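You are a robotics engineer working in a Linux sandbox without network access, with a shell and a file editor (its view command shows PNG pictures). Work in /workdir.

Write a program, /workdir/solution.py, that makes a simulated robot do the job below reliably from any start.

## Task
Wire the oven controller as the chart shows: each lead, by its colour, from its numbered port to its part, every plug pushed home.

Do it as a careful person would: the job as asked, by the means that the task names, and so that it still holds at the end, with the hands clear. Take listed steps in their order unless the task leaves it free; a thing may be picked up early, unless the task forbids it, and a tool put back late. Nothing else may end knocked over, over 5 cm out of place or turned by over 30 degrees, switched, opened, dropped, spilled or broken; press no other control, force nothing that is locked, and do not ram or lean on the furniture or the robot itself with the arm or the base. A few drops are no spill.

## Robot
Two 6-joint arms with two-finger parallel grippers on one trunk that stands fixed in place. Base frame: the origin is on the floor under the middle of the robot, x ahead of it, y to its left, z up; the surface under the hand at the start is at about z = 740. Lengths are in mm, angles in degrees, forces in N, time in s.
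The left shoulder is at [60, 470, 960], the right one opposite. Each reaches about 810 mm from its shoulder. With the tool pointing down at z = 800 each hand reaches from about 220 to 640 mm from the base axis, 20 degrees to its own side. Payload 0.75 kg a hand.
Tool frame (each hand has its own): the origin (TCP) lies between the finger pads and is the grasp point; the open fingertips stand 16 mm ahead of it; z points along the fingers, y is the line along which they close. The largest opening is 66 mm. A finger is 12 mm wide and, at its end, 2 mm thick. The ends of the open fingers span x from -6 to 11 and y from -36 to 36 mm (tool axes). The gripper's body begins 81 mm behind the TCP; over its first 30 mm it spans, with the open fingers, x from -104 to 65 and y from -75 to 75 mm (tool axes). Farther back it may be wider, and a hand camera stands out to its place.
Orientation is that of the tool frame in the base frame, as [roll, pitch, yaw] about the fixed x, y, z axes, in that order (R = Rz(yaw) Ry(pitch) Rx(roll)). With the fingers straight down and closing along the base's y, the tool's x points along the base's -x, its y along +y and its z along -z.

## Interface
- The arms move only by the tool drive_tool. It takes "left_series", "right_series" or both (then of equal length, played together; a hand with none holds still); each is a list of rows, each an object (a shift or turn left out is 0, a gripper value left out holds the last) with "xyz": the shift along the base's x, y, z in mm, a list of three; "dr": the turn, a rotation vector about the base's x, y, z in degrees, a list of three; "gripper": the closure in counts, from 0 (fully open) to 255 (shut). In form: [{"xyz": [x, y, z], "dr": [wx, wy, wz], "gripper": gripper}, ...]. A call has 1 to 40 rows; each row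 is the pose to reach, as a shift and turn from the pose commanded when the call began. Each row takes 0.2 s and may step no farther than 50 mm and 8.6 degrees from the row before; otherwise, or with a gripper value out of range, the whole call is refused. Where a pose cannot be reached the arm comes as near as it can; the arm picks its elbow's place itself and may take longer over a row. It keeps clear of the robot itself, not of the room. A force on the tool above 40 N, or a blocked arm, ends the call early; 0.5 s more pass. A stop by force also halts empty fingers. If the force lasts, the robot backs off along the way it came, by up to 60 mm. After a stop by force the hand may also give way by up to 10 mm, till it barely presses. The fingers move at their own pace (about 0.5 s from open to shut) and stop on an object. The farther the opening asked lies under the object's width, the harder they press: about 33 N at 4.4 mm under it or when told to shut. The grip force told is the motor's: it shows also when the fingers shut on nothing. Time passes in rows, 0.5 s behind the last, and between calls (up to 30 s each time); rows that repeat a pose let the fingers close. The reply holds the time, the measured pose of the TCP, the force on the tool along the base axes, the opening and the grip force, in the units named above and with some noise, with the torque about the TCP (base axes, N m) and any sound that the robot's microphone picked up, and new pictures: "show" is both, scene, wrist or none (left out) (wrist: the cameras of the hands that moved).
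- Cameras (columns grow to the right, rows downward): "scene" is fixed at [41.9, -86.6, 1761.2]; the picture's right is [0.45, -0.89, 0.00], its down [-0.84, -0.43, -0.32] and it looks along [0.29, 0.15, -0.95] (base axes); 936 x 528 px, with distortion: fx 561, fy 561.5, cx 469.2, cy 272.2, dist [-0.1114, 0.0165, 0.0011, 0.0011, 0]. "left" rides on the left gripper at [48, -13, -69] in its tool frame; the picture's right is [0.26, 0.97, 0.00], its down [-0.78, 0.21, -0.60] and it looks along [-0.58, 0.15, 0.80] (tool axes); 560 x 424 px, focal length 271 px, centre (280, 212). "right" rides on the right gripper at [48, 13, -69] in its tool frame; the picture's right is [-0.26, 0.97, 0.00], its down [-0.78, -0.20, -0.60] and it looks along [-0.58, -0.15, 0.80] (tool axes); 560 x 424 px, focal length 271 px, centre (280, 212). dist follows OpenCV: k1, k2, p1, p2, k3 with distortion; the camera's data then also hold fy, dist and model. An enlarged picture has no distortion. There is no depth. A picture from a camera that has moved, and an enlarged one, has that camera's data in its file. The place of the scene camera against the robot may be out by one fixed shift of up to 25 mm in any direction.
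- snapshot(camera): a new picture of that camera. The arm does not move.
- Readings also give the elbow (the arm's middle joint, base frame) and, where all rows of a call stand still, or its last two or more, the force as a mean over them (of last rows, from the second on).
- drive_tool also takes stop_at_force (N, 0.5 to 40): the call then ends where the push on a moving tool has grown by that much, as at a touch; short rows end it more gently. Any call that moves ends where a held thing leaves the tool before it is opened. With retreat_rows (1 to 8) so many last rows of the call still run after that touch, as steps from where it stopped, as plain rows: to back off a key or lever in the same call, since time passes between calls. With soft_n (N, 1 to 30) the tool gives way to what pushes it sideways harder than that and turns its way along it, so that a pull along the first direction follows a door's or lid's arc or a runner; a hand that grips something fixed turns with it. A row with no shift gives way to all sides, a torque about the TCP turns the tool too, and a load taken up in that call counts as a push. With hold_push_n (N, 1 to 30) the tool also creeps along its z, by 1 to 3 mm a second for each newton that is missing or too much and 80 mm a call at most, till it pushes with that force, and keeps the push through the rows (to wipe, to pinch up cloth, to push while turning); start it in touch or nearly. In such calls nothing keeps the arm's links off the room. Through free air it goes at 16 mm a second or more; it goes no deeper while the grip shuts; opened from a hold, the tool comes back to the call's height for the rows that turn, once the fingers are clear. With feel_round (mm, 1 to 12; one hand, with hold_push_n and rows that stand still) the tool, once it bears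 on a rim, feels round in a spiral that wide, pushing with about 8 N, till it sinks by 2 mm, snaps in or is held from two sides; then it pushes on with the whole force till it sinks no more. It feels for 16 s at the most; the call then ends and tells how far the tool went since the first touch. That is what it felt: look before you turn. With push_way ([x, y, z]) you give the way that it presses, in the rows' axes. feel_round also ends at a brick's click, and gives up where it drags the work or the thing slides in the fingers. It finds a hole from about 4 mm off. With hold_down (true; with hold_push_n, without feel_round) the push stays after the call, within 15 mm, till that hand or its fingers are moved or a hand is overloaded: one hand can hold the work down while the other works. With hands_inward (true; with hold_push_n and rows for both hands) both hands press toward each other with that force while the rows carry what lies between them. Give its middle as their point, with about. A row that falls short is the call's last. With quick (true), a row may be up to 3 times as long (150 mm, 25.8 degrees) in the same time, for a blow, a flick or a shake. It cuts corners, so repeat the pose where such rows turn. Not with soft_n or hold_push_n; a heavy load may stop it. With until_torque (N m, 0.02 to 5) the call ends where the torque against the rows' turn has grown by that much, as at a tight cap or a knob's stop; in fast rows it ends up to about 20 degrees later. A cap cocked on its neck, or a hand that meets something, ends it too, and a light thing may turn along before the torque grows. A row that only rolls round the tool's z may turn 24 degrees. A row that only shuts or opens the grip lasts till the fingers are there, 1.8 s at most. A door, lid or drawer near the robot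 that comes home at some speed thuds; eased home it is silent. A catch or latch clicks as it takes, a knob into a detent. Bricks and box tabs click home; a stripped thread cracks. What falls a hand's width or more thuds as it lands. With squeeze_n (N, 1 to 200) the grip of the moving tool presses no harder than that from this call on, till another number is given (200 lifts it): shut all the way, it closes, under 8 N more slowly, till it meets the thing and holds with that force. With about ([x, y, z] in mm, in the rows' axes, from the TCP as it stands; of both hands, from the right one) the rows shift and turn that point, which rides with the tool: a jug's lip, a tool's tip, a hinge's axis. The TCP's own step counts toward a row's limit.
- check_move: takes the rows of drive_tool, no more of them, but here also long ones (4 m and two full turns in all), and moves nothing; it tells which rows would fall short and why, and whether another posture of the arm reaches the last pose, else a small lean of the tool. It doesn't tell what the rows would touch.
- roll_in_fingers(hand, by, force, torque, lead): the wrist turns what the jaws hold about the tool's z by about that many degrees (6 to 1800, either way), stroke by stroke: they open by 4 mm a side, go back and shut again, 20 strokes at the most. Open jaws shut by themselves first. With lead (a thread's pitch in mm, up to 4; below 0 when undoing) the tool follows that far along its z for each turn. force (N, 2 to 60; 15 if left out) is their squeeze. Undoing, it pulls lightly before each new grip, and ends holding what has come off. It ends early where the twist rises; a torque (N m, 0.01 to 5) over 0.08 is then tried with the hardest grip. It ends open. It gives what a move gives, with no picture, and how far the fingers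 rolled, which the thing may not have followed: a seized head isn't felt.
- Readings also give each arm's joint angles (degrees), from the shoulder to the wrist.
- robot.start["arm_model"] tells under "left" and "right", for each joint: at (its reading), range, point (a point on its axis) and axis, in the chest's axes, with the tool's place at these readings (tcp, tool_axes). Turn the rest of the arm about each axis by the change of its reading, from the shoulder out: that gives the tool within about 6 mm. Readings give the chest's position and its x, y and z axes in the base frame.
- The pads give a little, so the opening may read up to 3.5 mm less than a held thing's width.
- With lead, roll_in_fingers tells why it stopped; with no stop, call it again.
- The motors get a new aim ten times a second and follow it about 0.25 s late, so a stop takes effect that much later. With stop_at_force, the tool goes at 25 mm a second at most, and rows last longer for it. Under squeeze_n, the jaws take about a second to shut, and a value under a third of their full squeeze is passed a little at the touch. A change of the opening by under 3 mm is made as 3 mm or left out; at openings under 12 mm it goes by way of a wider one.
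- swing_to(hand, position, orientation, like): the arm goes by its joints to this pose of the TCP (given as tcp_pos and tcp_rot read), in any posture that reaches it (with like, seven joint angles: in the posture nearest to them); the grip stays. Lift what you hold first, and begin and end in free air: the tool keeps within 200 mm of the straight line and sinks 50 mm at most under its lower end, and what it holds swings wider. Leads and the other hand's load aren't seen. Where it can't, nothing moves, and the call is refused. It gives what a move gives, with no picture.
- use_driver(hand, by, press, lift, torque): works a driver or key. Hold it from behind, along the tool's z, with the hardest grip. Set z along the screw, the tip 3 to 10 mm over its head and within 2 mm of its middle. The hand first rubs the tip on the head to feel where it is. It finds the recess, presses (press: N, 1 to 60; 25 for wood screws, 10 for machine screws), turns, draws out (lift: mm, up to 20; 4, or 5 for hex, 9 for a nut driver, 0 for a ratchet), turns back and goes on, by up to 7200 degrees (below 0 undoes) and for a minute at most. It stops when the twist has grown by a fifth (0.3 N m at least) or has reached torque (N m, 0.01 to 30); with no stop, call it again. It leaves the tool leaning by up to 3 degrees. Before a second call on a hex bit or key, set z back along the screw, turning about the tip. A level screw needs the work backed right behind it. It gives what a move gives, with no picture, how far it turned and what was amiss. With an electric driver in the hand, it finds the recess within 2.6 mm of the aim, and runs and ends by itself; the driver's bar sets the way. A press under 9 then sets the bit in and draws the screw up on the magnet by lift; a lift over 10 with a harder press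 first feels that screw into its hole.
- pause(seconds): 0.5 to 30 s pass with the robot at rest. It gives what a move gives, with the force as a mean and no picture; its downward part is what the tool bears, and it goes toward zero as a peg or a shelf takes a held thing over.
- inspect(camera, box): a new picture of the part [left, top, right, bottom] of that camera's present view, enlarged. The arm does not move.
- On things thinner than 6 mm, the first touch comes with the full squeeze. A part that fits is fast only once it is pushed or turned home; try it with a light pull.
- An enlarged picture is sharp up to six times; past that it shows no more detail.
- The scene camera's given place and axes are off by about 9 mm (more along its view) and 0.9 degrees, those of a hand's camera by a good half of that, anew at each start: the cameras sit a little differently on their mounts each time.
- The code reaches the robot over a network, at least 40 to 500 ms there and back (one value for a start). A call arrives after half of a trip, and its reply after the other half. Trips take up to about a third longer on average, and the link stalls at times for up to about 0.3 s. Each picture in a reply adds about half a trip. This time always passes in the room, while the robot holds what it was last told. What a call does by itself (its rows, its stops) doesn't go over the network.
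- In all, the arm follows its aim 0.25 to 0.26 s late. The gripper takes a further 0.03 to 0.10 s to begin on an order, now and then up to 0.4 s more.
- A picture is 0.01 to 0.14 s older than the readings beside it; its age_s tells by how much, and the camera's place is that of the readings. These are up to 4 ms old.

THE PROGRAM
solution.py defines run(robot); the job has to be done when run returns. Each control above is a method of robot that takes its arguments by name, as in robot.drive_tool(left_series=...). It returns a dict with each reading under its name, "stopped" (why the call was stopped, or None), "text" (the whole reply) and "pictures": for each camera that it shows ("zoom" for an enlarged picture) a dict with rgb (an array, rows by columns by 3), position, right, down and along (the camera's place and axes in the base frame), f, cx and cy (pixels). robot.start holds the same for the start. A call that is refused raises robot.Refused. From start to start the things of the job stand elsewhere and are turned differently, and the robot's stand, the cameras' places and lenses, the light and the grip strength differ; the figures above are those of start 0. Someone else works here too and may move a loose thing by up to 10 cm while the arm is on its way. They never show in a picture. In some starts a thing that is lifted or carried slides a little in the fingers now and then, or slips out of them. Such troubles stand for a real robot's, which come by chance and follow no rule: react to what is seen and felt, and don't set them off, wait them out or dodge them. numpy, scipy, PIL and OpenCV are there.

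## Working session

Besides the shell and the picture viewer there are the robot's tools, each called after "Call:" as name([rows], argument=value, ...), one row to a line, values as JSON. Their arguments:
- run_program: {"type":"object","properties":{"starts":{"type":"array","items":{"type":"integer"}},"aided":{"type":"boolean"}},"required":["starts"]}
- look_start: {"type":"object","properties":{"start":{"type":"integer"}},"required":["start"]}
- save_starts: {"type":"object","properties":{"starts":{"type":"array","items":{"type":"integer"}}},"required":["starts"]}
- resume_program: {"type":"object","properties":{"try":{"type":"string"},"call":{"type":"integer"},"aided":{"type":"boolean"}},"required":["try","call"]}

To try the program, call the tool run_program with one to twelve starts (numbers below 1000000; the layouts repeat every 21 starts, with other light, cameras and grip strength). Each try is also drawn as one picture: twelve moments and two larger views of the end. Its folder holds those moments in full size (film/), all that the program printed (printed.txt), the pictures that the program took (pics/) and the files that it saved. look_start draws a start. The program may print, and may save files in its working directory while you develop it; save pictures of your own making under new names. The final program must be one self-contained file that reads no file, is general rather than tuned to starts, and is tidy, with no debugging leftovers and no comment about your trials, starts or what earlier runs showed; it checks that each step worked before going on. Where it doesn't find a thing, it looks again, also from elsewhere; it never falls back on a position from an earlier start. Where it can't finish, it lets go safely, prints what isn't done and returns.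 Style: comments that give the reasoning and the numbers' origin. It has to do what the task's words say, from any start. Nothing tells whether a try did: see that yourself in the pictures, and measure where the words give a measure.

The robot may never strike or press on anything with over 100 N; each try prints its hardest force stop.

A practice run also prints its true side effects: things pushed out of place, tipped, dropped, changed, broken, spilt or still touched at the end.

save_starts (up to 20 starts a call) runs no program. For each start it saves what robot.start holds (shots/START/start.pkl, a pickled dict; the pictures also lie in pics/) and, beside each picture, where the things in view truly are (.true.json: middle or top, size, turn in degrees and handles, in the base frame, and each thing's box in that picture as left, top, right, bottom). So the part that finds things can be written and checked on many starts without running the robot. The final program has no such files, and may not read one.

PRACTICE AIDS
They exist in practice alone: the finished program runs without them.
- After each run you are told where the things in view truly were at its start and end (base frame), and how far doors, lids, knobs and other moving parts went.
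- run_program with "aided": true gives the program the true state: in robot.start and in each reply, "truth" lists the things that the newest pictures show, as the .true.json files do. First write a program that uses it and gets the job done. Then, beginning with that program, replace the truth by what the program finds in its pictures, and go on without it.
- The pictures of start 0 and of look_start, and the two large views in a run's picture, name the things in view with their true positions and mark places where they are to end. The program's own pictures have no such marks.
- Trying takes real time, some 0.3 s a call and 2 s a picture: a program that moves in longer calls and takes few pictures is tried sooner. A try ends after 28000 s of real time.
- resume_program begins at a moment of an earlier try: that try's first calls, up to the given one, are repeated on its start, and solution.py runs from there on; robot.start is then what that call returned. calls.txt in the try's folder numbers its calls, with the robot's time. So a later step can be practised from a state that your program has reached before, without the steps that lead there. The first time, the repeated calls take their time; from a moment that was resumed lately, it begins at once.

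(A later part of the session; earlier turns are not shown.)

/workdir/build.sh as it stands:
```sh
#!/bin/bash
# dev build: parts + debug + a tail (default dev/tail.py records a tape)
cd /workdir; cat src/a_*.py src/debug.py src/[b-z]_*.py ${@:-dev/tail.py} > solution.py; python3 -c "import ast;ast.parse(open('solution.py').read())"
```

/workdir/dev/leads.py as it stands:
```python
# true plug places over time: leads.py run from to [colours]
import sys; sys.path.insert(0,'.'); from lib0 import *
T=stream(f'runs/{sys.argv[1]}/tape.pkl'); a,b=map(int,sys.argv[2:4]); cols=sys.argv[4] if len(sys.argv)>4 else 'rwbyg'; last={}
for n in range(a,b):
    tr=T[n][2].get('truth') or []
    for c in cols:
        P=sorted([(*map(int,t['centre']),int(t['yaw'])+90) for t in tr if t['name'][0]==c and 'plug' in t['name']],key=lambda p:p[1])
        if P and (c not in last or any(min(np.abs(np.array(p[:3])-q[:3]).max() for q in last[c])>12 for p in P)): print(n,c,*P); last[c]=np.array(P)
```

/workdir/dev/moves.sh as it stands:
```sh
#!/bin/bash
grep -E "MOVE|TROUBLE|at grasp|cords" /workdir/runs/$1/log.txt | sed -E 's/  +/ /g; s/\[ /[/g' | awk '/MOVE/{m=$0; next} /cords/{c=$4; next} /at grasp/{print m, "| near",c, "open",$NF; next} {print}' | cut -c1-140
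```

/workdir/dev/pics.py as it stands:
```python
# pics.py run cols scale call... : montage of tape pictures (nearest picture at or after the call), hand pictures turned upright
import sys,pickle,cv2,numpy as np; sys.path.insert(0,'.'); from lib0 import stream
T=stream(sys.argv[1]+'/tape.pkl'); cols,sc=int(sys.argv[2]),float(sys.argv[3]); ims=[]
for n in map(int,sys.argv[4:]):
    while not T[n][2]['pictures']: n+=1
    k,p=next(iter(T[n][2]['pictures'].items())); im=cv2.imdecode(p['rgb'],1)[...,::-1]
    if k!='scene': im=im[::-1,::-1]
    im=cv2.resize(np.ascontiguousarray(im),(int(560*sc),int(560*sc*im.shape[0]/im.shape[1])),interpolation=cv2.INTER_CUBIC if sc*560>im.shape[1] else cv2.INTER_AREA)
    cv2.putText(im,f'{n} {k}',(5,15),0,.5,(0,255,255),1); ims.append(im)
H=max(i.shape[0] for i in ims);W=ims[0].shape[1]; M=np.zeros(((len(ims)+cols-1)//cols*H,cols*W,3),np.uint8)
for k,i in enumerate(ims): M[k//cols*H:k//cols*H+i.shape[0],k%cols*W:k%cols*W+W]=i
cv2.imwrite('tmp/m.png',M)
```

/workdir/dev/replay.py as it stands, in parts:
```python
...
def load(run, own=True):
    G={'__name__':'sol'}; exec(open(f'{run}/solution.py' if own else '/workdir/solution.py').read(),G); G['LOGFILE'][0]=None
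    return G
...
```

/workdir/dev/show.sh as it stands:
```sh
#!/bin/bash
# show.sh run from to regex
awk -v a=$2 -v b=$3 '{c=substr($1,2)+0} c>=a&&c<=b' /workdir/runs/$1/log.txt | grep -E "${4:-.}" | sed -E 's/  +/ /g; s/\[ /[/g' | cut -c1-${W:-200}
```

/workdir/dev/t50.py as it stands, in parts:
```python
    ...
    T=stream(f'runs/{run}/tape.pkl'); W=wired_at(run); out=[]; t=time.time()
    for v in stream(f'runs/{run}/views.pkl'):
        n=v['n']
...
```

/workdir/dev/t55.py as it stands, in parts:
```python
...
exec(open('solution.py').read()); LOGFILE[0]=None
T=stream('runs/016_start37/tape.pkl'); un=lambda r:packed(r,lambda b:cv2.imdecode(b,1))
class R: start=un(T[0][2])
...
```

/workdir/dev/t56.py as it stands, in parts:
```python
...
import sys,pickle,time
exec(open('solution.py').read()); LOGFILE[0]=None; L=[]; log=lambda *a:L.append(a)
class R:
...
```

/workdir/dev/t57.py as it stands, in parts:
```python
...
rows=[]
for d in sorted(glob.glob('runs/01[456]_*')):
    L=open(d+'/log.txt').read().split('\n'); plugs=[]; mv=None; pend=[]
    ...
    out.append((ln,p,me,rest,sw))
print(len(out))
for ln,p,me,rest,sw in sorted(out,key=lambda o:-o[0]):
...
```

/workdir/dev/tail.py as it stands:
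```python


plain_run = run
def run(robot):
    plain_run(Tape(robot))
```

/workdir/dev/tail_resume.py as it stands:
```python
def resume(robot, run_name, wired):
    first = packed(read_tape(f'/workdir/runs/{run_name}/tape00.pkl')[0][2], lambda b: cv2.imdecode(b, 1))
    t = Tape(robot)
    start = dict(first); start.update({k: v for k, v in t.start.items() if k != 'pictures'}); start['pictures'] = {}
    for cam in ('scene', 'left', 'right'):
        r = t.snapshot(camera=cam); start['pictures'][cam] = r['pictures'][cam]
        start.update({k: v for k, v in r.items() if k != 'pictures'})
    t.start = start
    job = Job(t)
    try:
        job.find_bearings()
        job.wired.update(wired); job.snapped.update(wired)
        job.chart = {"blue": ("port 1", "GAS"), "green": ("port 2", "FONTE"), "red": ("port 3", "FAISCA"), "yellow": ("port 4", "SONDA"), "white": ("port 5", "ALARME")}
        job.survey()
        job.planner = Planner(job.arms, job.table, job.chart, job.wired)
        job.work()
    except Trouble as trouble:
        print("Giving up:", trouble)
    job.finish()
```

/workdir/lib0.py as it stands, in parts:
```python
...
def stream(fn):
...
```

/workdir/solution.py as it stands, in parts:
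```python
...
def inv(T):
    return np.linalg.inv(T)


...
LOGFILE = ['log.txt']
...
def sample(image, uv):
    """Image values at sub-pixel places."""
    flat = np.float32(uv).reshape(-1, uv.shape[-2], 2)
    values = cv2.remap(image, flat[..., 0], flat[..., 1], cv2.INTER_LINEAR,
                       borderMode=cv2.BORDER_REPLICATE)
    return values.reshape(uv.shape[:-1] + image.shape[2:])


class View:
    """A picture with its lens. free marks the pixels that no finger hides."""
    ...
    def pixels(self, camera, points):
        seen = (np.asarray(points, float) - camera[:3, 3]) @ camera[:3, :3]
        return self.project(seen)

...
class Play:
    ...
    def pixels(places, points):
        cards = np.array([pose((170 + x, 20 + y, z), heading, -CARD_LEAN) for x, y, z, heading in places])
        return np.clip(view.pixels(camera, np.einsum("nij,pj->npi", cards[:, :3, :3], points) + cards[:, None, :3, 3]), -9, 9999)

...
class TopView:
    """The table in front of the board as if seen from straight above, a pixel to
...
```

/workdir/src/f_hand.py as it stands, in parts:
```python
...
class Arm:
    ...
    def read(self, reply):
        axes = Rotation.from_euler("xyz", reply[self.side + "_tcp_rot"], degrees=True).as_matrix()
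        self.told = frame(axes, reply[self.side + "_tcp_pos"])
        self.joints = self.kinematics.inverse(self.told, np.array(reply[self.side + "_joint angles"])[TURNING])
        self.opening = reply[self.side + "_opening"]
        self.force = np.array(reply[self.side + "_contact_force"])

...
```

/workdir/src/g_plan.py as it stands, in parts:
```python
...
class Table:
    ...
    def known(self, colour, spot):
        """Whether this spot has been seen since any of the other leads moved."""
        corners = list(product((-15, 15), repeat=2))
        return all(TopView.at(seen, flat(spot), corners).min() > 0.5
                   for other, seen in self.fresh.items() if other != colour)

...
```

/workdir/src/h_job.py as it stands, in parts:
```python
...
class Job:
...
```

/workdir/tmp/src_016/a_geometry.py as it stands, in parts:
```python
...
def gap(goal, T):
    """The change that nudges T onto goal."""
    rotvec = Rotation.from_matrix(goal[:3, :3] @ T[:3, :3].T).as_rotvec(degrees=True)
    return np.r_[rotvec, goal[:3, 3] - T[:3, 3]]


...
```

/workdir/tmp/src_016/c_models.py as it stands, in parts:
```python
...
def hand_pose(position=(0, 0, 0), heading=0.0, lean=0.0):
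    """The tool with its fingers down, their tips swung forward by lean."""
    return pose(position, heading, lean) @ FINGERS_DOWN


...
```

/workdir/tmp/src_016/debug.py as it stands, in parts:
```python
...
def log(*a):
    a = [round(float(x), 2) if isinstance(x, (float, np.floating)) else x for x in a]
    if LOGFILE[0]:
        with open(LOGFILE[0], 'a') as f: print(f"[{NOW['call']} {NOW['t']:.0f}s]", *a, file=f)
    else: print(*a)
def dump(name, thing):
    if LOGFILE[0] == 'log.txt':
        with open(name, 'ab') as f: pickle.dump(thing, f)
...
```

```bash
cd /workdir && dev/moves.sh 020_start44 | sed -E 's/\.[0-9]+//g; s/MOVE //; s/ None//' | cut -c1-110 | head -26; W=190 dev/show.sh 020_start44 845 900 'blob green|plugs' | cut -c1-170 | head -30;  python3 dev/pics.py runs/020_start44 3 0.9 847 858 860 862 864 866
```

```text
[20 25s] green [-130 -392 -29] right (0, 0) [-112. -612. 0.] 5 (-1, 549) | near False open 12
[37 48s] green [-72 -351 25] right (8, 0) [-212. -564. -25.] 5 (-1, 549) | near True open 12
[75 88s] red [-110 337 23] left (0, 0) [-112. 444. 0.] 6 (1, 339) | near False open 12
[91 108s] red [-87 298 -21] left (0, 0) [-112. 372. 0.] 3 (1, 339) | near False open 12
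[108 128s] white [-120 124 -14] left (0, 0) [-112. 300. 0.] 5 (1, 235) | near False open 12
[123 147s] white [-130 79 -45] left (8, 0) [-112. 252. 0.] 3 (1, 235) | near False open 12
[138 166s] blue [-109. -47 9] left (30, 0) port 1 6 | near False open 12
[177 214s] blue [-94 -91 -37] right (25, 0) GAS 3 | near False open 12
[218 261s] yellow [-132 -359 37] right (0, 0) [-232. -324. -25.] 14 | near True open 12
[251 302s] yellow [-110 -265 33] right (8, 0) [-232. -12. -25.] 11 | near False open 12
[268 327s] yellow [-113. -252 -77] right (30, 0) port 4 8 | near False open 12
[306 375s] green [-195 -387 -86] right (0, 0) [-112. -468. 0.] 5 (-1, 445) | near False open 12
[326 407s] yellow [-207 -81 91] left (15, -180) [-132. 180. 0.] 5 | near True open 12
[366 455s] yellow [-127 180 27] left (25, 0) SONDA 2 | near False open 12
[403 499s] white [-108 252 12] left (20, 0) [-232. -12. 0.] 16 | near False open 12
[427 533s] green [-147 -254 -53] right (0, 0) [-112. -492. 0.] 7 (-1, 445) | near False open 12
[446 560s] green [-135 -154 -147] right (0, 180) [-212. -444. -25.] 7 (-1, 445) | near True open 12
[495 620s] green [-158 -75 -163] right (15, 180) [-192. -276. 0.] 9 (-1, 445) | near True open 12
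[531 669s] green [-189 -275 -6] right (0, 0) [-112. -540. 0.] 7 (-1, 445) | near True open 12
[574 716s] green [-79 -91 50] right (20, 0) [-112. -444. 25.] 5 (-1, 445) | near True open 12
[589 735s] TROUBLE the right hand was held back
[591 736s] green [-102 -96. 77 ] right (8, 0) [-112. -444. 0.] 4 (-1, 445) | near True open 13
[601 749s] TROUBLE the right hand was held back
[608 761s] white [-124 274 43] left (0, 0) [-232. 60. 0.] 12 | near False open 12
[626 790s] green [-104 -111 61] right (15, 0) [-112. -444. 0.] 4 (-1, 445) | near True open 0
[636 802s] TROUBLE the fingers closed to 0 mm, not on the green barrel
[845 1059s] plugs g[-111. -263. -23.] g[-213. -321. 7.] r[-110. 442. 13.] r[-111. 374. 4.]
[847 1062s] blob green [-113.44 -265.01 -26. ] 1.7 [0.33 1.21 -0.44 3.23 -8.72] 98 0.97
[847 1062s] plugs g[-113. -264. -23.] g[-213. -321. 7.] r[-110. 442. 13.] r[-111. 374. 4.]
[861 1083s] blob green [-235.96 -11.17 17.75] 1.7 [0.4 -0.37 -1.24 -5.22 -4.2 ] 92 0.91
[861 1083s] plugs g[-235. -11. 13.] g[-213. -321. 7.] r[-110. 442. 13.] r[-111. 374. 4.]
[863 1086s] plugs g[-235. -11. 13.] r[-110. 442. 13.] r[-111. 374. 4.]
[865 1088s] plugs g[-235. -11. 13.] r[-110. 442. 13.] r[-111. 374. 4.]
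[867 1090s] plugs g[-235. -11. 13.] r[-110. 442. 13.] r[-111. 374. 4.]
[869 1093s] plugs g[-235. -11. 13.] r[-110. 442. 13.] r[-111. 374. 4.]
[872 1097s] blob green [-237.35 -11.67 17.89] 1.7 [0.97 -0.8 -0.7 -4.45 -1.05] 84 0.89
[872 1097s] plugs g[-236. -12. 13.] r[-110. 442. 13.] r[-111. 374. 4.]
[874 1100s] plugs r[-110. 442. 13.] r[-111. 374. 3.] g[-236. -12. 13.]
[876 1102s] plugs r[-110. 442. 12.] r[-111. 374. 2.] g[-236. -12. 13.]
[879 1106s] plugs r[-110. 442. 12.] r[-111. 374. 2.] g[-236. -12. 13.]
[881 1108s] plugs r[-110. 442. 12.] r[-111. 374. 2.] g[-236. -12. 13.]
[883 1110s] plugs r[-110. 442. 12.] r[-111. 374. 2.] g[-236. -12. 13.]
[885 1113s] plugs r[-110. 442. 12.] r[-111. 374. 2.] g[-236. -12. 13.]
[887 1116s] plugs r[-110. 442. 12.] r[-111. 374. 2.] g[-236. -12. 13.]
[890 1121s] plugs r[-110. 442. 12.] r[-111. 374. 2.] g[-236. -12. 13.]
[892 1123s] plugs r[-110. 442. 12.] r[-111. 374. 2.] g[-236. -12. 13.]
[894 1125s] plugs r[-110. 442. 14.] r[-111. 374. 3.] g[-236. -12. 13.]
[896 1127s] plugs r[-110. 442. 12.] r[-111. 374. 3.] g[-236. -12. 13.]
[899 1132s] plugs r[-110. 442. 12.] r[-111. 374. 3.] g[-236. -12. 13.]
```

View /workdir/tmp/m.png

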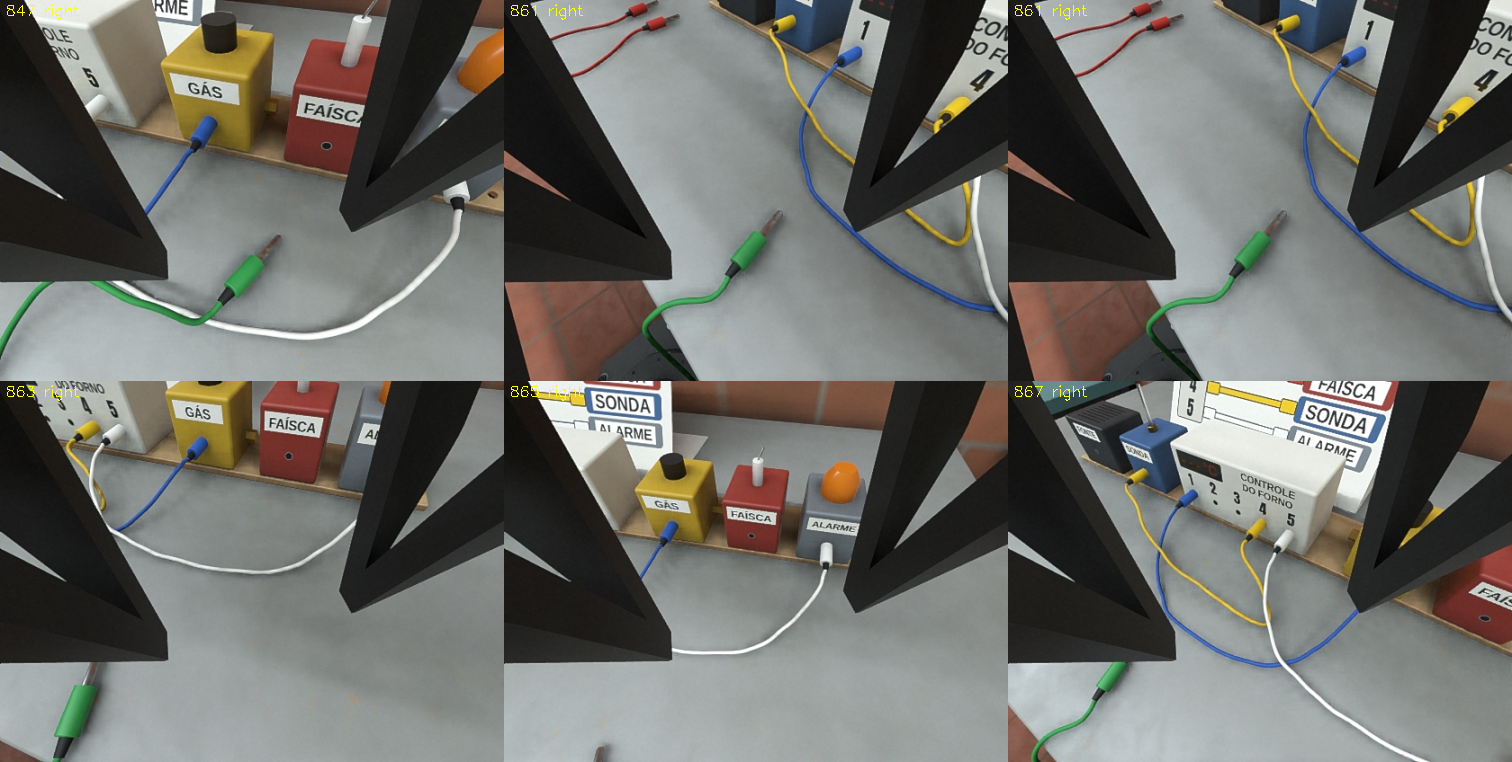

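```bash
cd /workdir && cat > dev/t58.py <<'EOF'
# partner drift by lay moves (own sightings)
import re,sys,glob,numpy as np
src=open('dev/t57.py').read().split('print(len(out))')[0].replace("runs/01[456]_*","runs/0[12][056]_*")
exec(src)
R=[]
for ln,p,me,rest,sw in out:
    if ln<0 or not rest: continue
    o=p['oth'][0]; R.append((ln,o[0],p['spot'][0],rest[0][0]-o[0],np.linalg.norm(rest[0][:2]-o[:2]),rest[0][0],me[0]-p['spot'][0]))
R=np.array(R)
for deep in (0,1):
  for sdeep in (0,1):
    print('partner deep',deep,'spot deep',sdeep)
    for a,b in ((0,100),(100,200),(200,260),(260,290),(290,320),(320,350),(350,600)):
        m=(R[:,0]>=a)&(R[:,0]<b)&((R[:,1]<-175)==deep)&((R[:,2]<-175)==sdeep)
        if m.sum(): print('  len',a,b,'n',m.sum(),'moved med/max %.0f %.0f'%(np.median(R[m,4]),R[m,4].max()),'final x lowest',np.sort(R[m,5])[:5], 'own drift',np.sort(R[m,6])[:3])
EOF
python3 dev/t58.py
```

```text
partner deep 0 spot deep 0
  len 0 100 n 88 moved med/max 2 436 final x lowest [-243. -234. -221. -203. -197.] own drift [-129. -124. -123.]
  len 100 200 n 45 moved med/max 4 49 final x lowest [-173. -162. -156. -133. -127.] own drift [-74. -44. -24.]
  len 200 260 n 14 moved med/max 5 77 final x lowest [-176. -171. -134. -130. -119.] own drift [-10.  -3.  -3.]
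  len 260 290 n 14 moved med/max 11 33 final x lowest [-123. -116.  -88.  -87.  -85.] own drift [-31.  -3.  -2.]
  len 290 320 n 28 moved med/max 17 168 final x lowest [-164. -163. -154. -154. -149.] own drift [-51.  -5.  -5.]
  len 320 350 n 22 moved med/max 16 156 final x lowest [-201. -156. -156. -124. -122.] own drift [-30.  -6.  -6.]
  len 350 600 n 13 moved med/max 18 203 final x lowest [-189. -150. -134. -118. -116.] own drift [-7. -7. -5.]
partner deep 0 spot deep 1
  len 0 100 n 3 moved med/max 4 5 final x lowest [-172. -110. -110.] own drift [-1.  0.  1.]
  len 100 200 n 27 moved med/max 11 439 final x lowest [-205. -195. -179. -158. -123.] own drift [-55.  -7.  -4.]
  len 200 260 n 11 moved med/max 5 21 final x lowest [-134. -125. -120. -111. -110.] own drift [0. 1. 2.]
  len 260 290 n 11 moved med/max 10 13 final x lowest [-119. -118. -118. -118. -118.] own drift [-2. -1.  0.]
  len 290 320 n 18 moved med/max 17 105 final x lowest [-182. -174. -173. -129. -127.] own drift [-21. -17. -10.]
  len 320 350 n 47 moved med/max 24 229 final x lowest [-194. -189. -179. -176. -171.] own drift [-24. -17. -10.]
  len 350 600 n 26 moved med/max 200 723 final x lowest [-278. -244. -239. -236. -233.] own drift [-10.  -7.  -7.]
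partner deep 1 spot deep 0
  len 0 100 n 17 moved med/max 2 184 final x lowest [-246. -226. -218. -216. -214.] own drift [-5. -3. -2.]
  len 100 200 n 14 moved med/max 1 371 final x lowest [-253. -242. -229. -228. -225.] own drift [-36. -18. -15.]
  len 260 290 n 5 moved med/max 9 25 final x lowest [-215. -208. -205. -205. -197.] own drift [-3. -1. -1.]
  len 290 320 n 6 moved med/max 11 278 final x lowest [-222. -222. -205. -205. -184.] own drift [-3. -1. -1.]
  len 320 350 n 15 moved med/max 13 146 final x lowest [-262. -231. -229. -228. -226.] own drift [-20.  -3.  -3.]
  len 350 600 n 2 moved med/max 82 163 final x lowest [-236. -233.] own drift [-23.   8.]
partner deep 1 spot deep 1
  len 0 100 n 60 moved med/max 5 47 final x lowest [-252. -249. -242. -242. -240.] own drift [-30. -21. -15.]
  len 100 200 n 3 moved med/max 14 198 final x lowest [-211. -178. -146.] own drift [-6.  3. 22.]
  len 200 260 n 4 moved med/max 5 134 final x lowest [-235. -232. -229. -184.] own drift [-14.  -3.  -1.]
  len 290 320 n 8 moved med/max 27 117 final x lowest [-245. -242. -207. -189. -185.] own drift [-31.  -6.  -5.]
  len 320 350 n 31 moved med/max 17 149 final x lowest [-286. -241. -236. -234. -234.] own drift [-22. -19. -13.]
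  len 350 600 n 5 moved med/max 47 237 final x lowest [-216. -204. -192. -188. -163.] own drift [-1. -1. -1.]
```

```bash
cd /workdir && python3 dev/pics.py runs/020_start44 3 0.9 9 11 20 33 37 64 214 245 304; python3 dev/leads.py 020_start44 0 450 yg | cut -c1-120 | head -40
```

```text
0 y (487, -244, 747, -11) (496, -193, 747, -9)
0 g (422, -378, 747, -30) (447, -332, 747, -30)
28 y (463, -259, 747, 40) (494, -190, 747, 27)
28 g (441, -590, 769, 0) (480, -327, 747, 24)
29 g (441, -595, 748, 0) (480, -327, 747, 25)
45 y (440, -286, 747, 26) (493, -189, 747, 28)
45 g (449, -597, 747, -47) (432, -350, 762, 26)
46 g (449, -597, 747, -47) (431, -350, 778, 26)
47 g (449, -597, 747, -47) (431, -351, 795, 26)
48 g (449, -597, 747, -47) (431, -350, 812, 26)
49 g (449, -597, 747, -47) (431, -350, 830, 26)
50 g (448, -597, 747, -47) (431, -351, 847, 26)
51 g (448, -597, 747, -47) (425, -368, 848, 21)
52 g (448, -597, 747, -47) (416, -387, 847, 17)
53 g (448, -597, 747, -47) (407, -403, 847, 12)
54 y (422, -306, 750, 54) (489, -190, 747, 39)
54 g (448, -597, 747, -47) (398, -423, 848, 8)
55 g (448, -597, 747, -46) (391, -440, 848, 3)
56 g (447, -596, 747, -44) (382, -458, 847, -2)
57 y (416, -319, 748, 54) (479, -199, 747, 46)
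57 g (446, -595, 747, -42) (375, -475, 848, -6)
58 g (445, -595, 747, -40) (365, -493, 848, -11)
59 g (444, -594, 747, -38) (356, -512, 848, -15)
60 y (414, -326, 748, 55) (463, -215, 747, 51)
60 g (443, -593, 747, -36) (348, -529, 847, -20)
61 g (442, -592, 747, -33) (339, -547, 848, -25)
62 g (440, -590, 747, -32) (338, -546, 828, -25)
63 g (431, -585, 747, -31) (338, -546, 809, -25)
64 g (427, -582, 747, -32) (340, -547, 790, -25)
65 g (426, -581, 747, -32) (340, -547, 770, -25)
66 g (424, -580, 747, -38) (341, -546, 750, -24)
67 y (420, -334, 747, 38) (456, -228, 747, 47)
226 g (424, -579, 747, -37) (345, -559, 747, -54)
227 y (378, -367, 760, 37) (453, -231, 747, 47)
228 y (377, -367, 777, 37) (452, -231, 747, 47)
229 y (378, -368, 794, 37) (450, -233, 747, 46)
230 y (377, -367, 811, 37) (448, -234, 747, 44)
231 y (378, -367, 829, 37) (448, -235, 747, 43)
232 y (378, -368, 847, 37) (448, -235, 747, 42)
234 y (357, -344, 848, 13) (447, -235, 747, 42)
```

View /workdir/tmp/m.png

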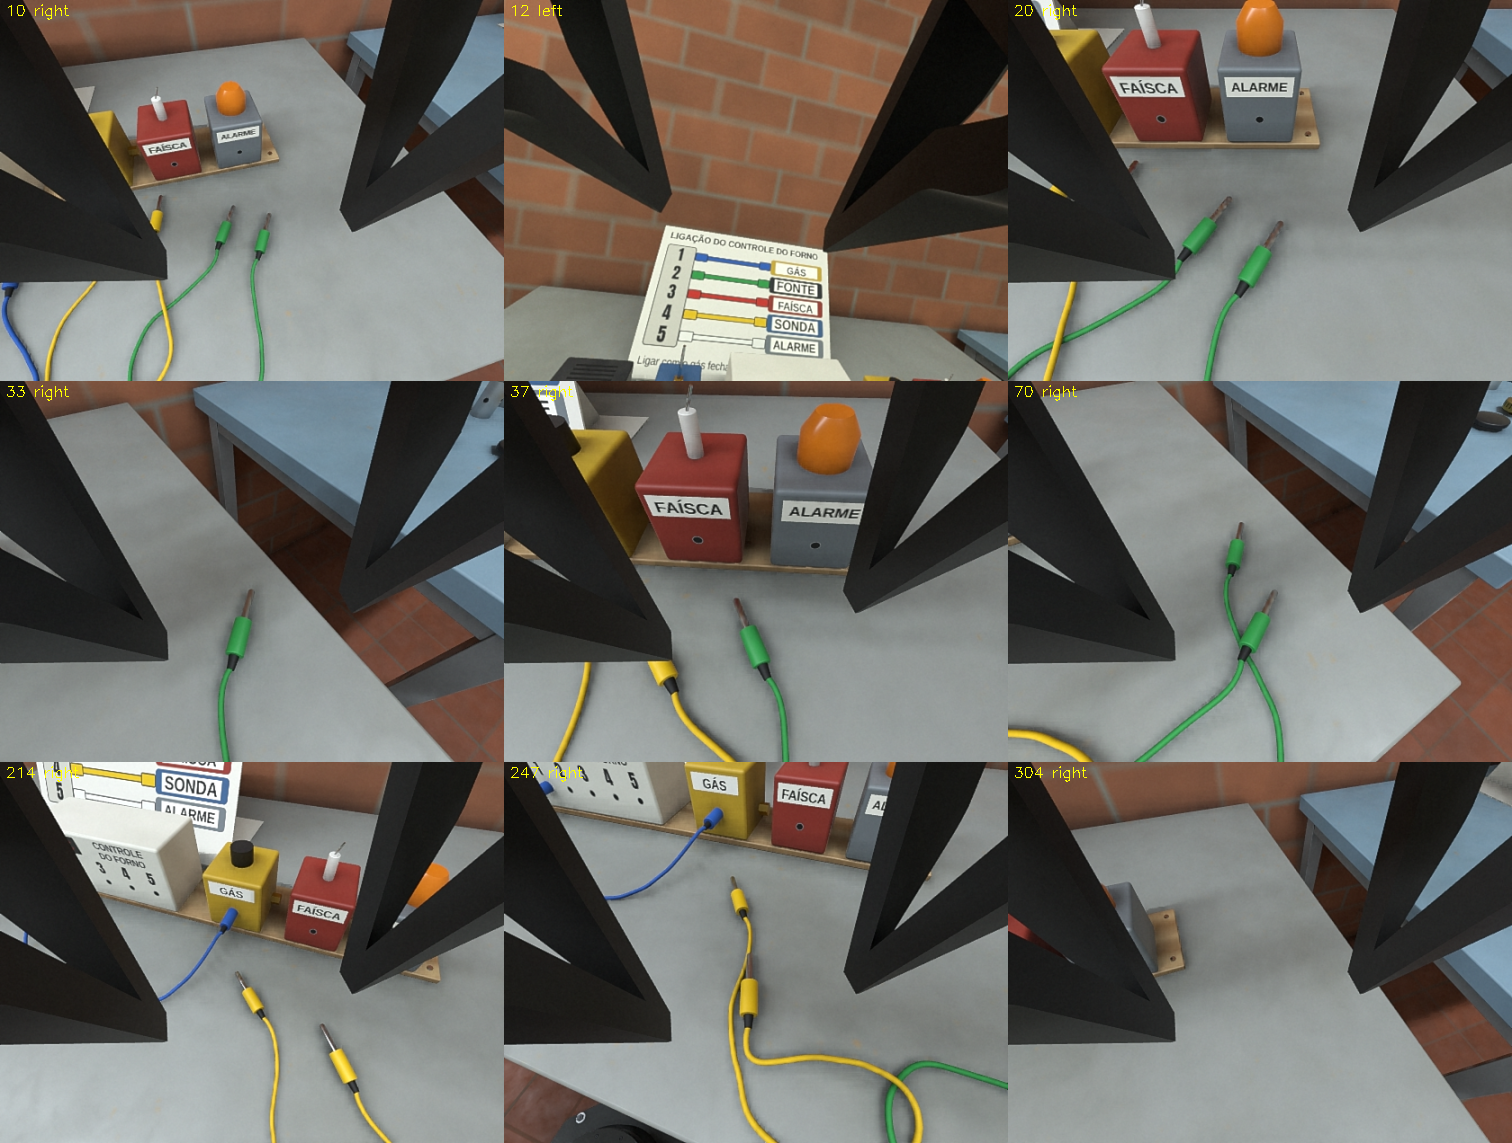

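```bash
cd /workdir && cat > dev/summary.py <<'EOF'
# per run: moves, troubles, leads that moved without being handled
import re,sys,glob,numpy as np
rows=[]
for d in sorted(sum((glob.glob(f'runs/{p}_*') for p in sys.argv[1:]),[]),key=lambda d:(int(d.split('start')[1])%21,d)):
    n=int(d.split('start')[1]); known={}; moves=0; tr=0; ev=[]; handled=set(); mv=None; since=[]
    for l in open(d+'/log.txt'):
        if 'MOVE' in l: mv=l.split()[3][0]
        if 'TROUBLE' in l: tr+=1
        if 'at grasp' in l: moves+=1; known.pop(mv,None); since.append(mv)
        if '] plugs' in l:
            P={}
            for c,v in re.findall(r'([a-z])\[([^\]]*)\]',l.split('] plugs')[1]): P.setdefault(c,[]).append(np.array(v.split(),float)[:2])
            for c,ps in P.items():
                if c==mv: continue
                if c in known and max(min(np.linalg.norm(p-q) for q in known[c]) for p in ps)>90 and len(known[c])>=2: ev.append(f'{c}@{moves}')
                if len(ps)==2: known[c]=ps
    ok='home' in open(d+'/printed.txt').read().split('\n')[-2] and 'All' in open(d+'/printed.txt').read()
    print(f'L{n%21:<2} {d[5:]:14} {"ok  " if ok else "FAIL"} moves {moves} troubles {tr}',' '.join(dict.fromkeys(ev)))
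EOF
python3 dev/summary.py 015 016 020
```

```text
L0  015_start21    ok   moves 26 troubles 1 r@17 r@18
L0  020_start42    ok   moves 28 troubles 0 r@16 r@17 r@18
L1  016_start22    ok   moves 24 troubles 0 g@18 g@19 g@20
L1  020_start43    ok   moves 25 troubles 1 g@19 g@20 g@21
L2  015_start23    ok   moves 24 troubles 0 g@18 g@19 g@20
L2  020_start44    FAIL moves 36 troubles 13 g@10 g@11 g@14 g@15 g@24
L3  015_start24    ok   moves 26 troubles 0 
L3  020_start45    ok   moves 28 troubles 0 
L4  016_start25    FAIL moves 24 troubles 13 
L4  020_start46    ok   moves 29 troubles 0 
L5  015_start26    ok   moves 21 troubles 1 g@15 g@16 g@17 g@18
L5  020_start47    ok   moves 24 troubles 2 g@17 g@18 g@19
L6  015_start27    ok   moves 26 troubles 1 
L6  020_start48    ok   moves 29 troubles 0 
L7  016_start28    ok   moves 28 troubles 6 
L7  020_start49    ok   moves 29 troubles 0 
L8  015_start29    ok   moves 24 troubles 0 g@18 g@19 g@20
L8  020_start50    ok   moves 26 troubles 1 g@19 g@20 g@21 g@22
L9  015_start30    ok   moves 27 troubles 0 
L9  020_start51    ok   moves 31 troubles 0 
L10 015_start31    ok   moves 27 troubles 0 
L10 020_start52    ok   moves 27 troubles 0 
L11 016_start32    ok   moves 26 troubles 0 
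L12 016_start33    ok   moves 28 troubles 5 b@2 b@3 b@4 b@5 b@6 g@16
L13 016_start34    ok   moves 25 troubles 0 
L14 016_start35    ok   moves 33 troubles 0 g@17 g@18 r@22 r@23 r@24
L15 016_start36    ok   moves 26 troubles 0 
L16 016_start37    FAIL moves 0 troubles 0 
L16 020_start37    ok   moves 30 troubles 0 
L17 016_start38    ok   moves 31 troubles 0 y@17 y@18
L18 016_start39    ok   moves 40 troubles 1 y@8 y@9
L19 016_start40    ok   moves 40 troubles 1 g@16 g@17 g@22 g@23 w@26
```

```bash
cd /workdir && cat > dev/t59.py <<'EOF'
# top views of the initial leads from the survey pictures
import sys,pickle,glob; sys.path.insert(0,'.'); from lib0 import stream
exec(open('solution.py').read()); LOGFILE[0]=None; log=lambda *a:None
out=[]
runs={}
for d in sorted(glob.glob('runs/0[12][056]_*')):
    if len(glob.glob(d+'/tape0[12].pkl'))or glob.glob(d+'/tape.pkl'): runs[int(d.split('start')[1])%21]=d
for L,d in sorted(runs.items()):
    V=[]
    with open(d+'/views.pkl','rb') as f:
        for _ in range(8): V.append(pickle.load(f))
    T=[]
    with open((glob.glob(d+'/tape00.pkl')+glob.glob(d+'/tape.pkl'))[0],'rb') as f:
        for _ in range(30): T.append(pickle.load(f))
    sc=T[0][2]['pictures']['scene']; v=View(dict(sc,rgb=cv2.imdecode(sc['rgb'],1)))
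    cam=inv(V[5]['board'])@v.told
    uv=v.pixels(cam,TopView.GRID[20:,180:1130]*[1,1,0]); im=sample(v.rgb,uv)[::-1,::-1]
    im=np.ascontiguousarray(np.uint8(im)[...,::-1]); im=cv2.resize(im,None,fx=.53,fy=.53,interpolation=cv2.INTER_AREA); cv2.putText(im,f'L{L}',(5,18),0,.6,(0,255,255),2); out.append(im)
while len(out)%3: out.append(out[0]*0)
cv2.imwrite('tmp/m.png',np.vstack([np.hstack(out[k:k+3]) for k in range(0,len(out),3)]))
EOF
python3 dev/t59.py
```

```text
(no output)
```

View /workdir/tmp/m.png

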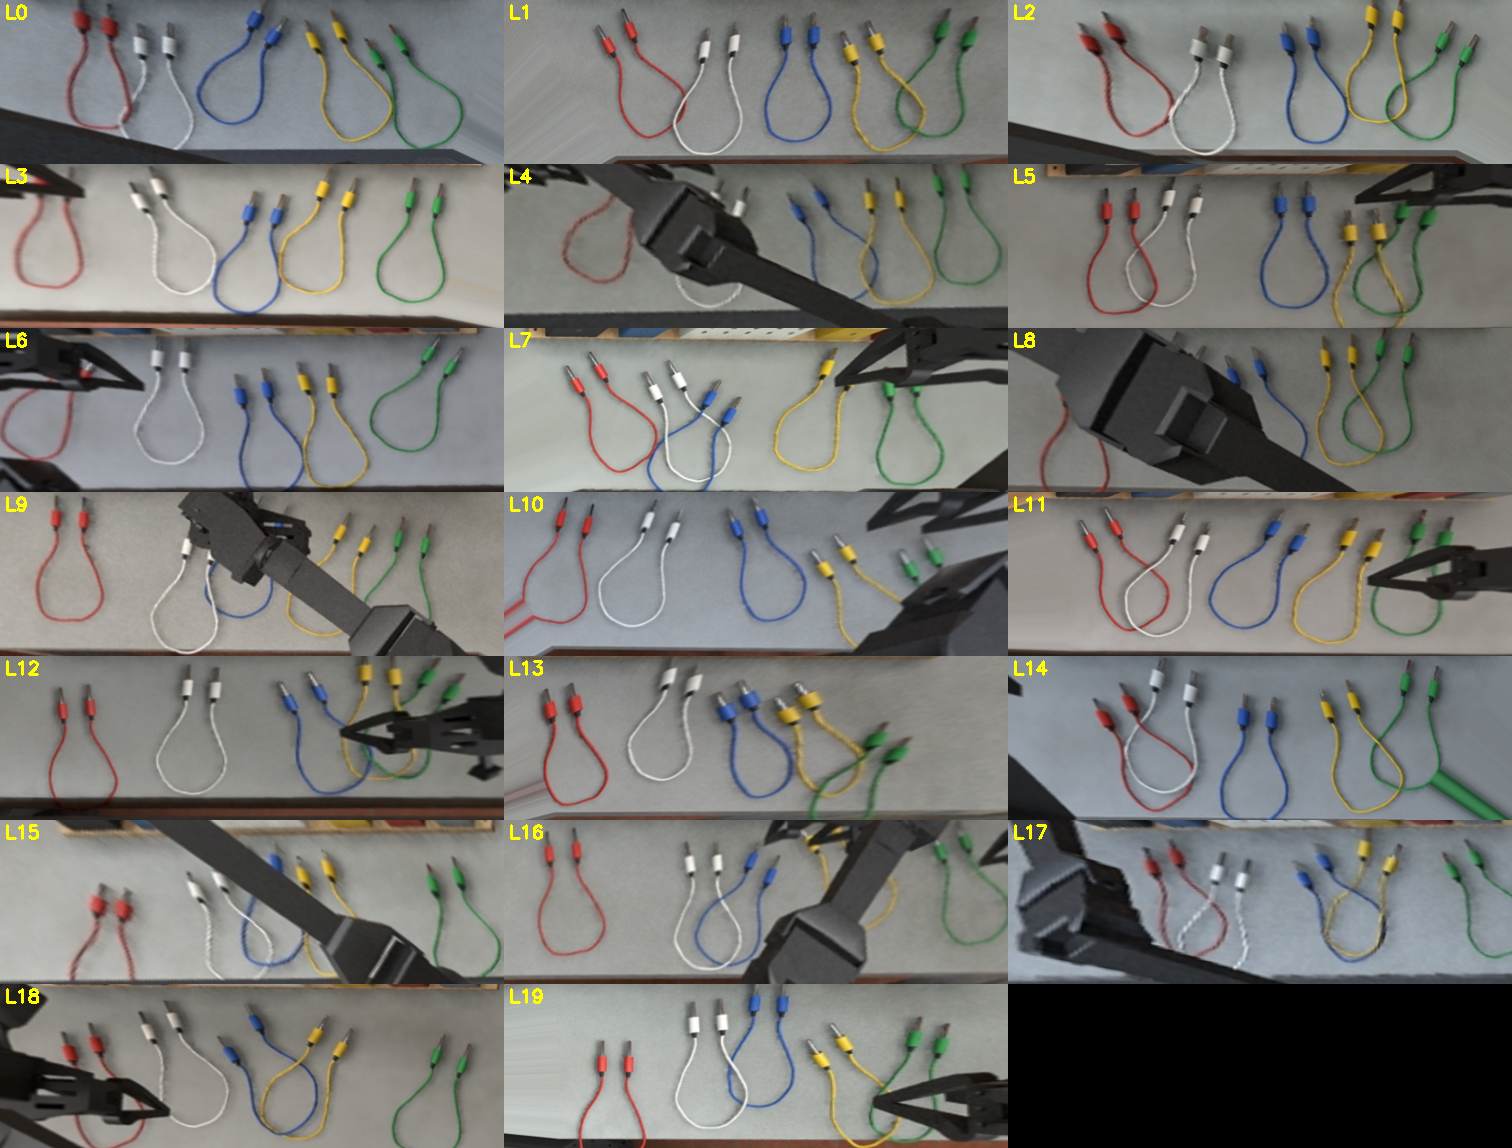

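```bash
cd /workdir && W=150 dev/show.sh 020_start47 808 868 'hover|grasp|cords|MOVE'; dev/moves.sh 020_start50 | grep -B1 -A1 TROUB | cut -c1-120; W=170 dev/show.sh 020_start47 812 821 'send|miss'|sed -E 's/q \[.*\] F/F/'; python3 dev/leads.py 020_start47 805 825 g;  python3 dev/pics.py runs/020_start47 3 0.9 812 814 822 865 867 880
```

```text
[810 995s] MOVE green [-243.19 -238.25 -94.65] right (20, 0) [-212. 108. 25.] 15.77 None
[812 996s] MOVE green [-242.77 -237.48 -93.72] right (20, 0) [-212. 108. 25.] 15.72 None
[814 1003s] hover [1.7 0.42 -0.27 2.64 -0.6 ] 87 0.86
[814 1003s] cords False -2 0 0.69 0.69
[819 1009s] at grasp [-0.11 -0.01 -0.21 -0.67 -0.93 12.77] 28.0 0.0
[863 1073s] MOVE green [-241.69 -236.72 -88.46] right (25, 0) [-212. 108. 25.] 15.97 None
[865 1075s] MOVE green [-243.11 -236.77 -94.77] right (15, 0) [-212. 108. 25.] 15.97 None
[867 1081s] hover [1.3 0.53 -0.33 3.69 -1.44] 89 0.88
[867 1081s] cords False -2 0 2.18 2.18
[844 1036s] MOVE green [-226.89 62.09 17.45] left (20, 0) FONTE 2.6 None | near True open 0.0
[854 1049s] TROUBLE the fingers closed to 0.0 mm, not on the green barrel
[858 1054s] MOVE green [-219.43 40.09 40.23] left (25, 0) FONTE 2.69 None | near True open 12.5
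[813 1003s] send right 26 [-240.87 -233.54 69.69] F [-4.7 -7.1 2.8] 27.6 
[813 1003s] miss [-0.27 -0.77 0.02 1.71 1. 3.87]
[815 1004s] send right 1 [-240.77 -233.23 69.7 ] F [-3.3 -6.4 3.9] 0.0 
[816 1006s] send right 4 [-243.3 -237.19 34.79] F [1.5 2.2 5.9] 0.0 
[816 1006s] miss [-0.02 0.3 -0.21 -0.9 -0.94 0.96]
[817 1007s] send right 1 [-243.61 -237.78 33.9 ] F [-0.3 -0.6 4. ] 28.0 
[818 1008s] send right 2 [-243.39 -237.73 32.59] F [-0.5 -0.4 4.5] 28.0 
[818 1008s] miss [-0.22 0.09 -0.34 -0.98 -1.48 13.27]
[819 1009s] send right 1 [-243.07 -237.16 31.58] F [1.7 3.8 6.3] 0.0 
[820 1010s] send right 1 [-243.47 -237.56 30.99] F [-3. -5.6 3.5] 22.0 
[821 1011s] send right 3 [-243.4 -235.84 66.93] F [-1.3 -0.6 -8.4] 22.0 
[821 1011s] miss [-0.83 0.65 0.74 -0.11 -5.19 -7.83]
805 g (316, -229, 747, -85) (252, -229, 747, 269)
```

View /workdir/tmp/m.png

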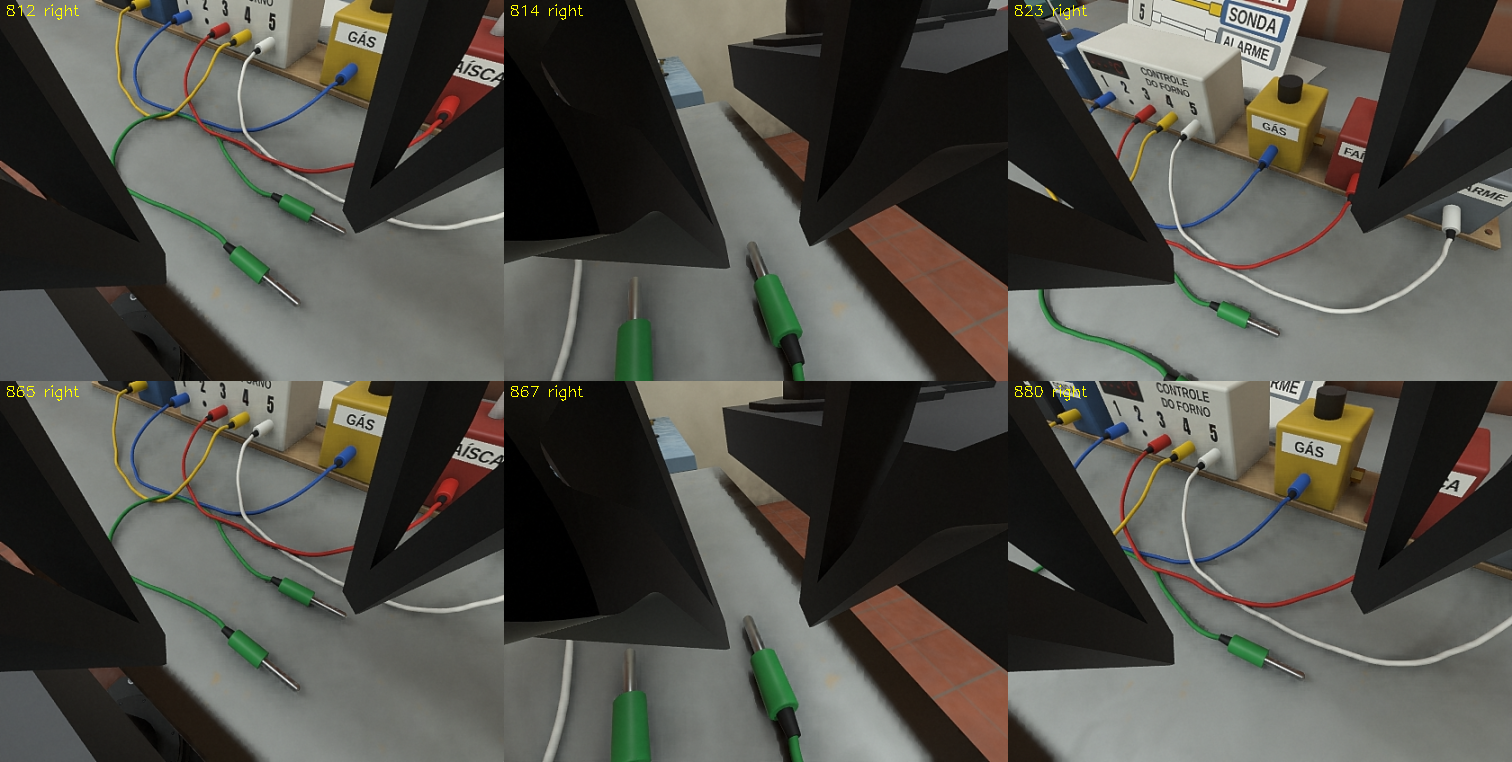

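```bash
cd /workdir && python3 - <<'EOF'
import sys; sys.path.insert(0,'.'); from lib0 import *
T=stream('runs/020_start47/tape.pkl')
for n in (816,818): print(T[n][2]['text'][:700]); print(T[n][2].keys())
EOF
grep -l "check_move" dev/*.py; python3 - <<'EOF'
import sys,glob,collections,re,pickle
C=collections.Counter()
for d in sorted(glob.glob('/workdir/runs/020_*')):
    for part in sorted(glob.glob(d+'/tape*.pkl')):
        with open(part,'rb') as f:
            while True:
                try: name,kw,r=pickle.load(f)
                except EOFError: break
                for l in r.get('text','').split('\n'):
                    if not re.match(r'(left_|right_|time_s|chest|picture|scene|truth)',l): C[re.sub(r'[-\d.]+','#',l)[:170]]+=1
for k,v in C.most_common(25): print(v,k)
EOF
```

```text
time_s: 1005.8
left_tcp_pos: [277.5, 472.1, 958.6]
left_tcp_rot: [-178.5, -1.3, -176.2]
left_contact_force: [4.2, 0.9, -2.0]
left_torque: [-0.06, -0.17, -0.01]
left_opening: 66.1
left_grasp_force: 0.1
left_joint angles: [-1.9, -22.6, 0.0, 132.4, 1.6, 71.5, 1.3]
left_elbow: [0.0, 468.0, 1260.0]
right_tcp_pos: [252.7, -213.1, 774.9]
right_tcp_rot: [-179.4, 20.2, 94.9]
right_contact_force: [1.5, 2.2, 5.9]
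right_torque: [-0.28, 0.19, -0.09]
right_opening: 0.0
right_grasp_force: 25.6
right_joint angles: [59.9, 27.5, 0.0, 114.4, -13.2, 55.9, 154.2]
right_elbow: [156.0, -304.0, 1199.3]
right joints allow a turn about the tool's z of: [20.0, -320.0]
chest position: [0.0, 0.1, 959.9]
chest axes: [[1.
dict_keys(['stopped', 'text', 'time_s', 'left_tcp_pos', 'left_tcp_rot', 'left_contact_force', 'left_torque', 'left_opening', 'left_grasp_force', 'left_joint angles', 'left_elbow', 'right_tcp_pos', 'right_tcp_rot', 'right_contact_force', 'right_torque', 'right_opening', 'right_grasp_force', 'right_joint angles', 'right_elbow', "right joints allow a turn about the tool's z of", 'chest position', 'chest axes', 'truth', 'pictures'])
time_s: 1007.7
left_tcp_pos: [277.5, 472.1, 958.7]
left_tcp_rot: [-178.5, -1.3, -176.2]
left_contact_force: [3.5, 0.3, -1.9]
left_torque: [-0.02, -0.14, -0.03]
left_opening: 66.1
left_grasp_force: 0.1
left_joint angles: [-1.9, -22.6, 0.0, 132.4, 1.6, 71.5, 1.3]
left_elbow: [0.0, 468.0, 1260.0]
right_tcp_pos: [252.6, -213.6, 772.7]
right_tcp_rot: [-179.6, 20.4, 94.7]
right_contact_force: [-0.5, -0.4, 4.5]
right_torque: [-0.24, 0.19, -0.08]
right_opening: 28.0
right_grasp_force: 0.1
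right_joint angles: [60.0, 27.9, 0.0, 114.4, -13.5, 55.6, 154.7]
right_elbow: [156.8, -302.9, 1196.9]
right hand out of reach, approached as far as the arm can: row 1 (row 1: the arm would meet the robot's body; sh
dict_keys(['stopped', 'text', 'time_s', 'left_tcp_pos', 'left_tcp_rot', 'left_contact_force', 'left_torque', 'left_opening', 'left_grasp_force', 'left_joint angles', 'left_elbow', 'right_tcp_pos', 'right_tcp_rot', 'right_contact_force', 'right_torque', 'right_opening', 'right_grasp_force', 'right_joint angles', 'right_elbow', 'right hand out of reach, approached as far as the arm can', "right joints allow a turn about the tool's z of", 'chest position', 'chest axes', 'truth', 'pictures'])
dev/x6.py
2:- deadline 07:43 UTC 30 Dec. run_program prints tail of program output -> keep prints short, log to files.
3-- All 20 layouts: chart same: 1 blue GAS(yellow box), 2 green FONTE(black), 3 red FAISCA(red), 4 yellow SONDA(blue), 5 white ALARME(grey).
4-  board left->right: FONTE SONDA controller(1..5) GAS FAISCA ALARME. leads left->right: red white blue yellow green. plugs x 350..516, heading +-36deg
5-- truth only has plugs (centre, yaw(-90=pointing +x), tilt), leads, chart. shots/N/start.pkl N=0..19. layout 20 is the only never-shown one.
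--
16:- plan: lean 25deg fwd for pick & insert; roll about plug axis for reach at insertion only. wrist centre 200 behind TCP, reach 606 from shoulder, keep <560.
17-- 6 constant joint offsets explain arm error to ~1mm/0.1deg (offsets up to 5deg wrist, 2deg base). tcp_pos noise 0.2mm, rot .03deg. FK from arm_model matches readings.
18-- real code lives in src/*.py, concatenated by ./build.sh [extra test file] -> solution.py
19-- board stands at x~495 or 544, y~20/72/120, heading~0. scene cam error up to 45mm. dev/t6.py = offline test of Cell start-up (start 0 scene search failed: TODO robustify).
--
--
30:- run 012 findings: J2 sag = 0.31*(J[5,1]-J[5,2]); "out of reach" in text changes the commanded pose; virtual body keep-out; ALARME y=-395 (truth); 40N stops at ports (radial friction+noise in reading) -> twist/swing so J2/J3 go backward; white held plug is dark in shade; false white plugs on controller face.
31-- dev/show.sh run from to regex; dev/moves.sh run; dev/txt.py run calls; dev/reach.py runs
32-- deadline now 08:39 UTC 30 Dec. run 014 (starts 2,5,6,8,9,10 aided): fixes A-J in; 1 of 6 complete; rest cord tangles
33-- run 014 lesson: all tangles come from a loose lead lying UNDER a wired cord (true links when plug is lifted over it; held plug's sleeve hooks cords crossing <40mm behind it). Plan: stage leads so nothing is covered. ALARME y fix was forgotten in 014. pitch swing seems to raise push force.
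5059 right joints allow a turn about the tool's z of: [#, #]
4426 left joints allow a turn about the tool's z of: [#, #]
2287 stops so far: #, the hardest at # N
1848 taken
131 # times; it has an f, cx and cy of its own
118 heard: snap
5 stopped in row # (right hand): the force on the tool passed its limit at # N (the readings are from after the stop); the commanded pose is now the measured one
2 stopped in row # (left hand): the force on the tool passed its limit at # N (the readings are from after the stop); the commanded pose is now the measured one
1 right hand out of reach, approached as far as the arm can: row # (row #: the arm would meet the robot's body; short by # mm and # degrees)
```

```bash
cd /workdir && cat > tmp/tail_k.py <<'EOF'
import re
def run(robot):
    job = Job(robot); arm = job.arms[1]; res=[]
    for y in (-100, -230, -380, -500):
        for h in (0, -45, -90, 45, 90, 135, 175):
            for lean, z in ((0, 757), (20, 757), (0, 800), (0, 860)):
                if z > 757 and h not in (0, -90, 90, 175): continue
                poses = [hand_pose((340, y, 900), h / 2, 0), hand_pose((340, y, 900), h, lean)] + [hand_pose((x, y, z), h, lean) for x in range(330, 180, -4)]
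                rows = [{"xyz": g[3:].tolist(), "dr": g[:3].tolist()} for g in (gap(p, arm.told) for p in poses)]
                try: t = robot.check_move(right_series=rows)['text']
                except robot.Refused as e: t = 'REFUSED ' + str(e)
                res.append((y, h, lean, z, t))
    pickle.dump(res, open('keep.pkl', 'wb'))
EOF
./build.sh tmp/tail_k.py
```

```text
(no output)
```

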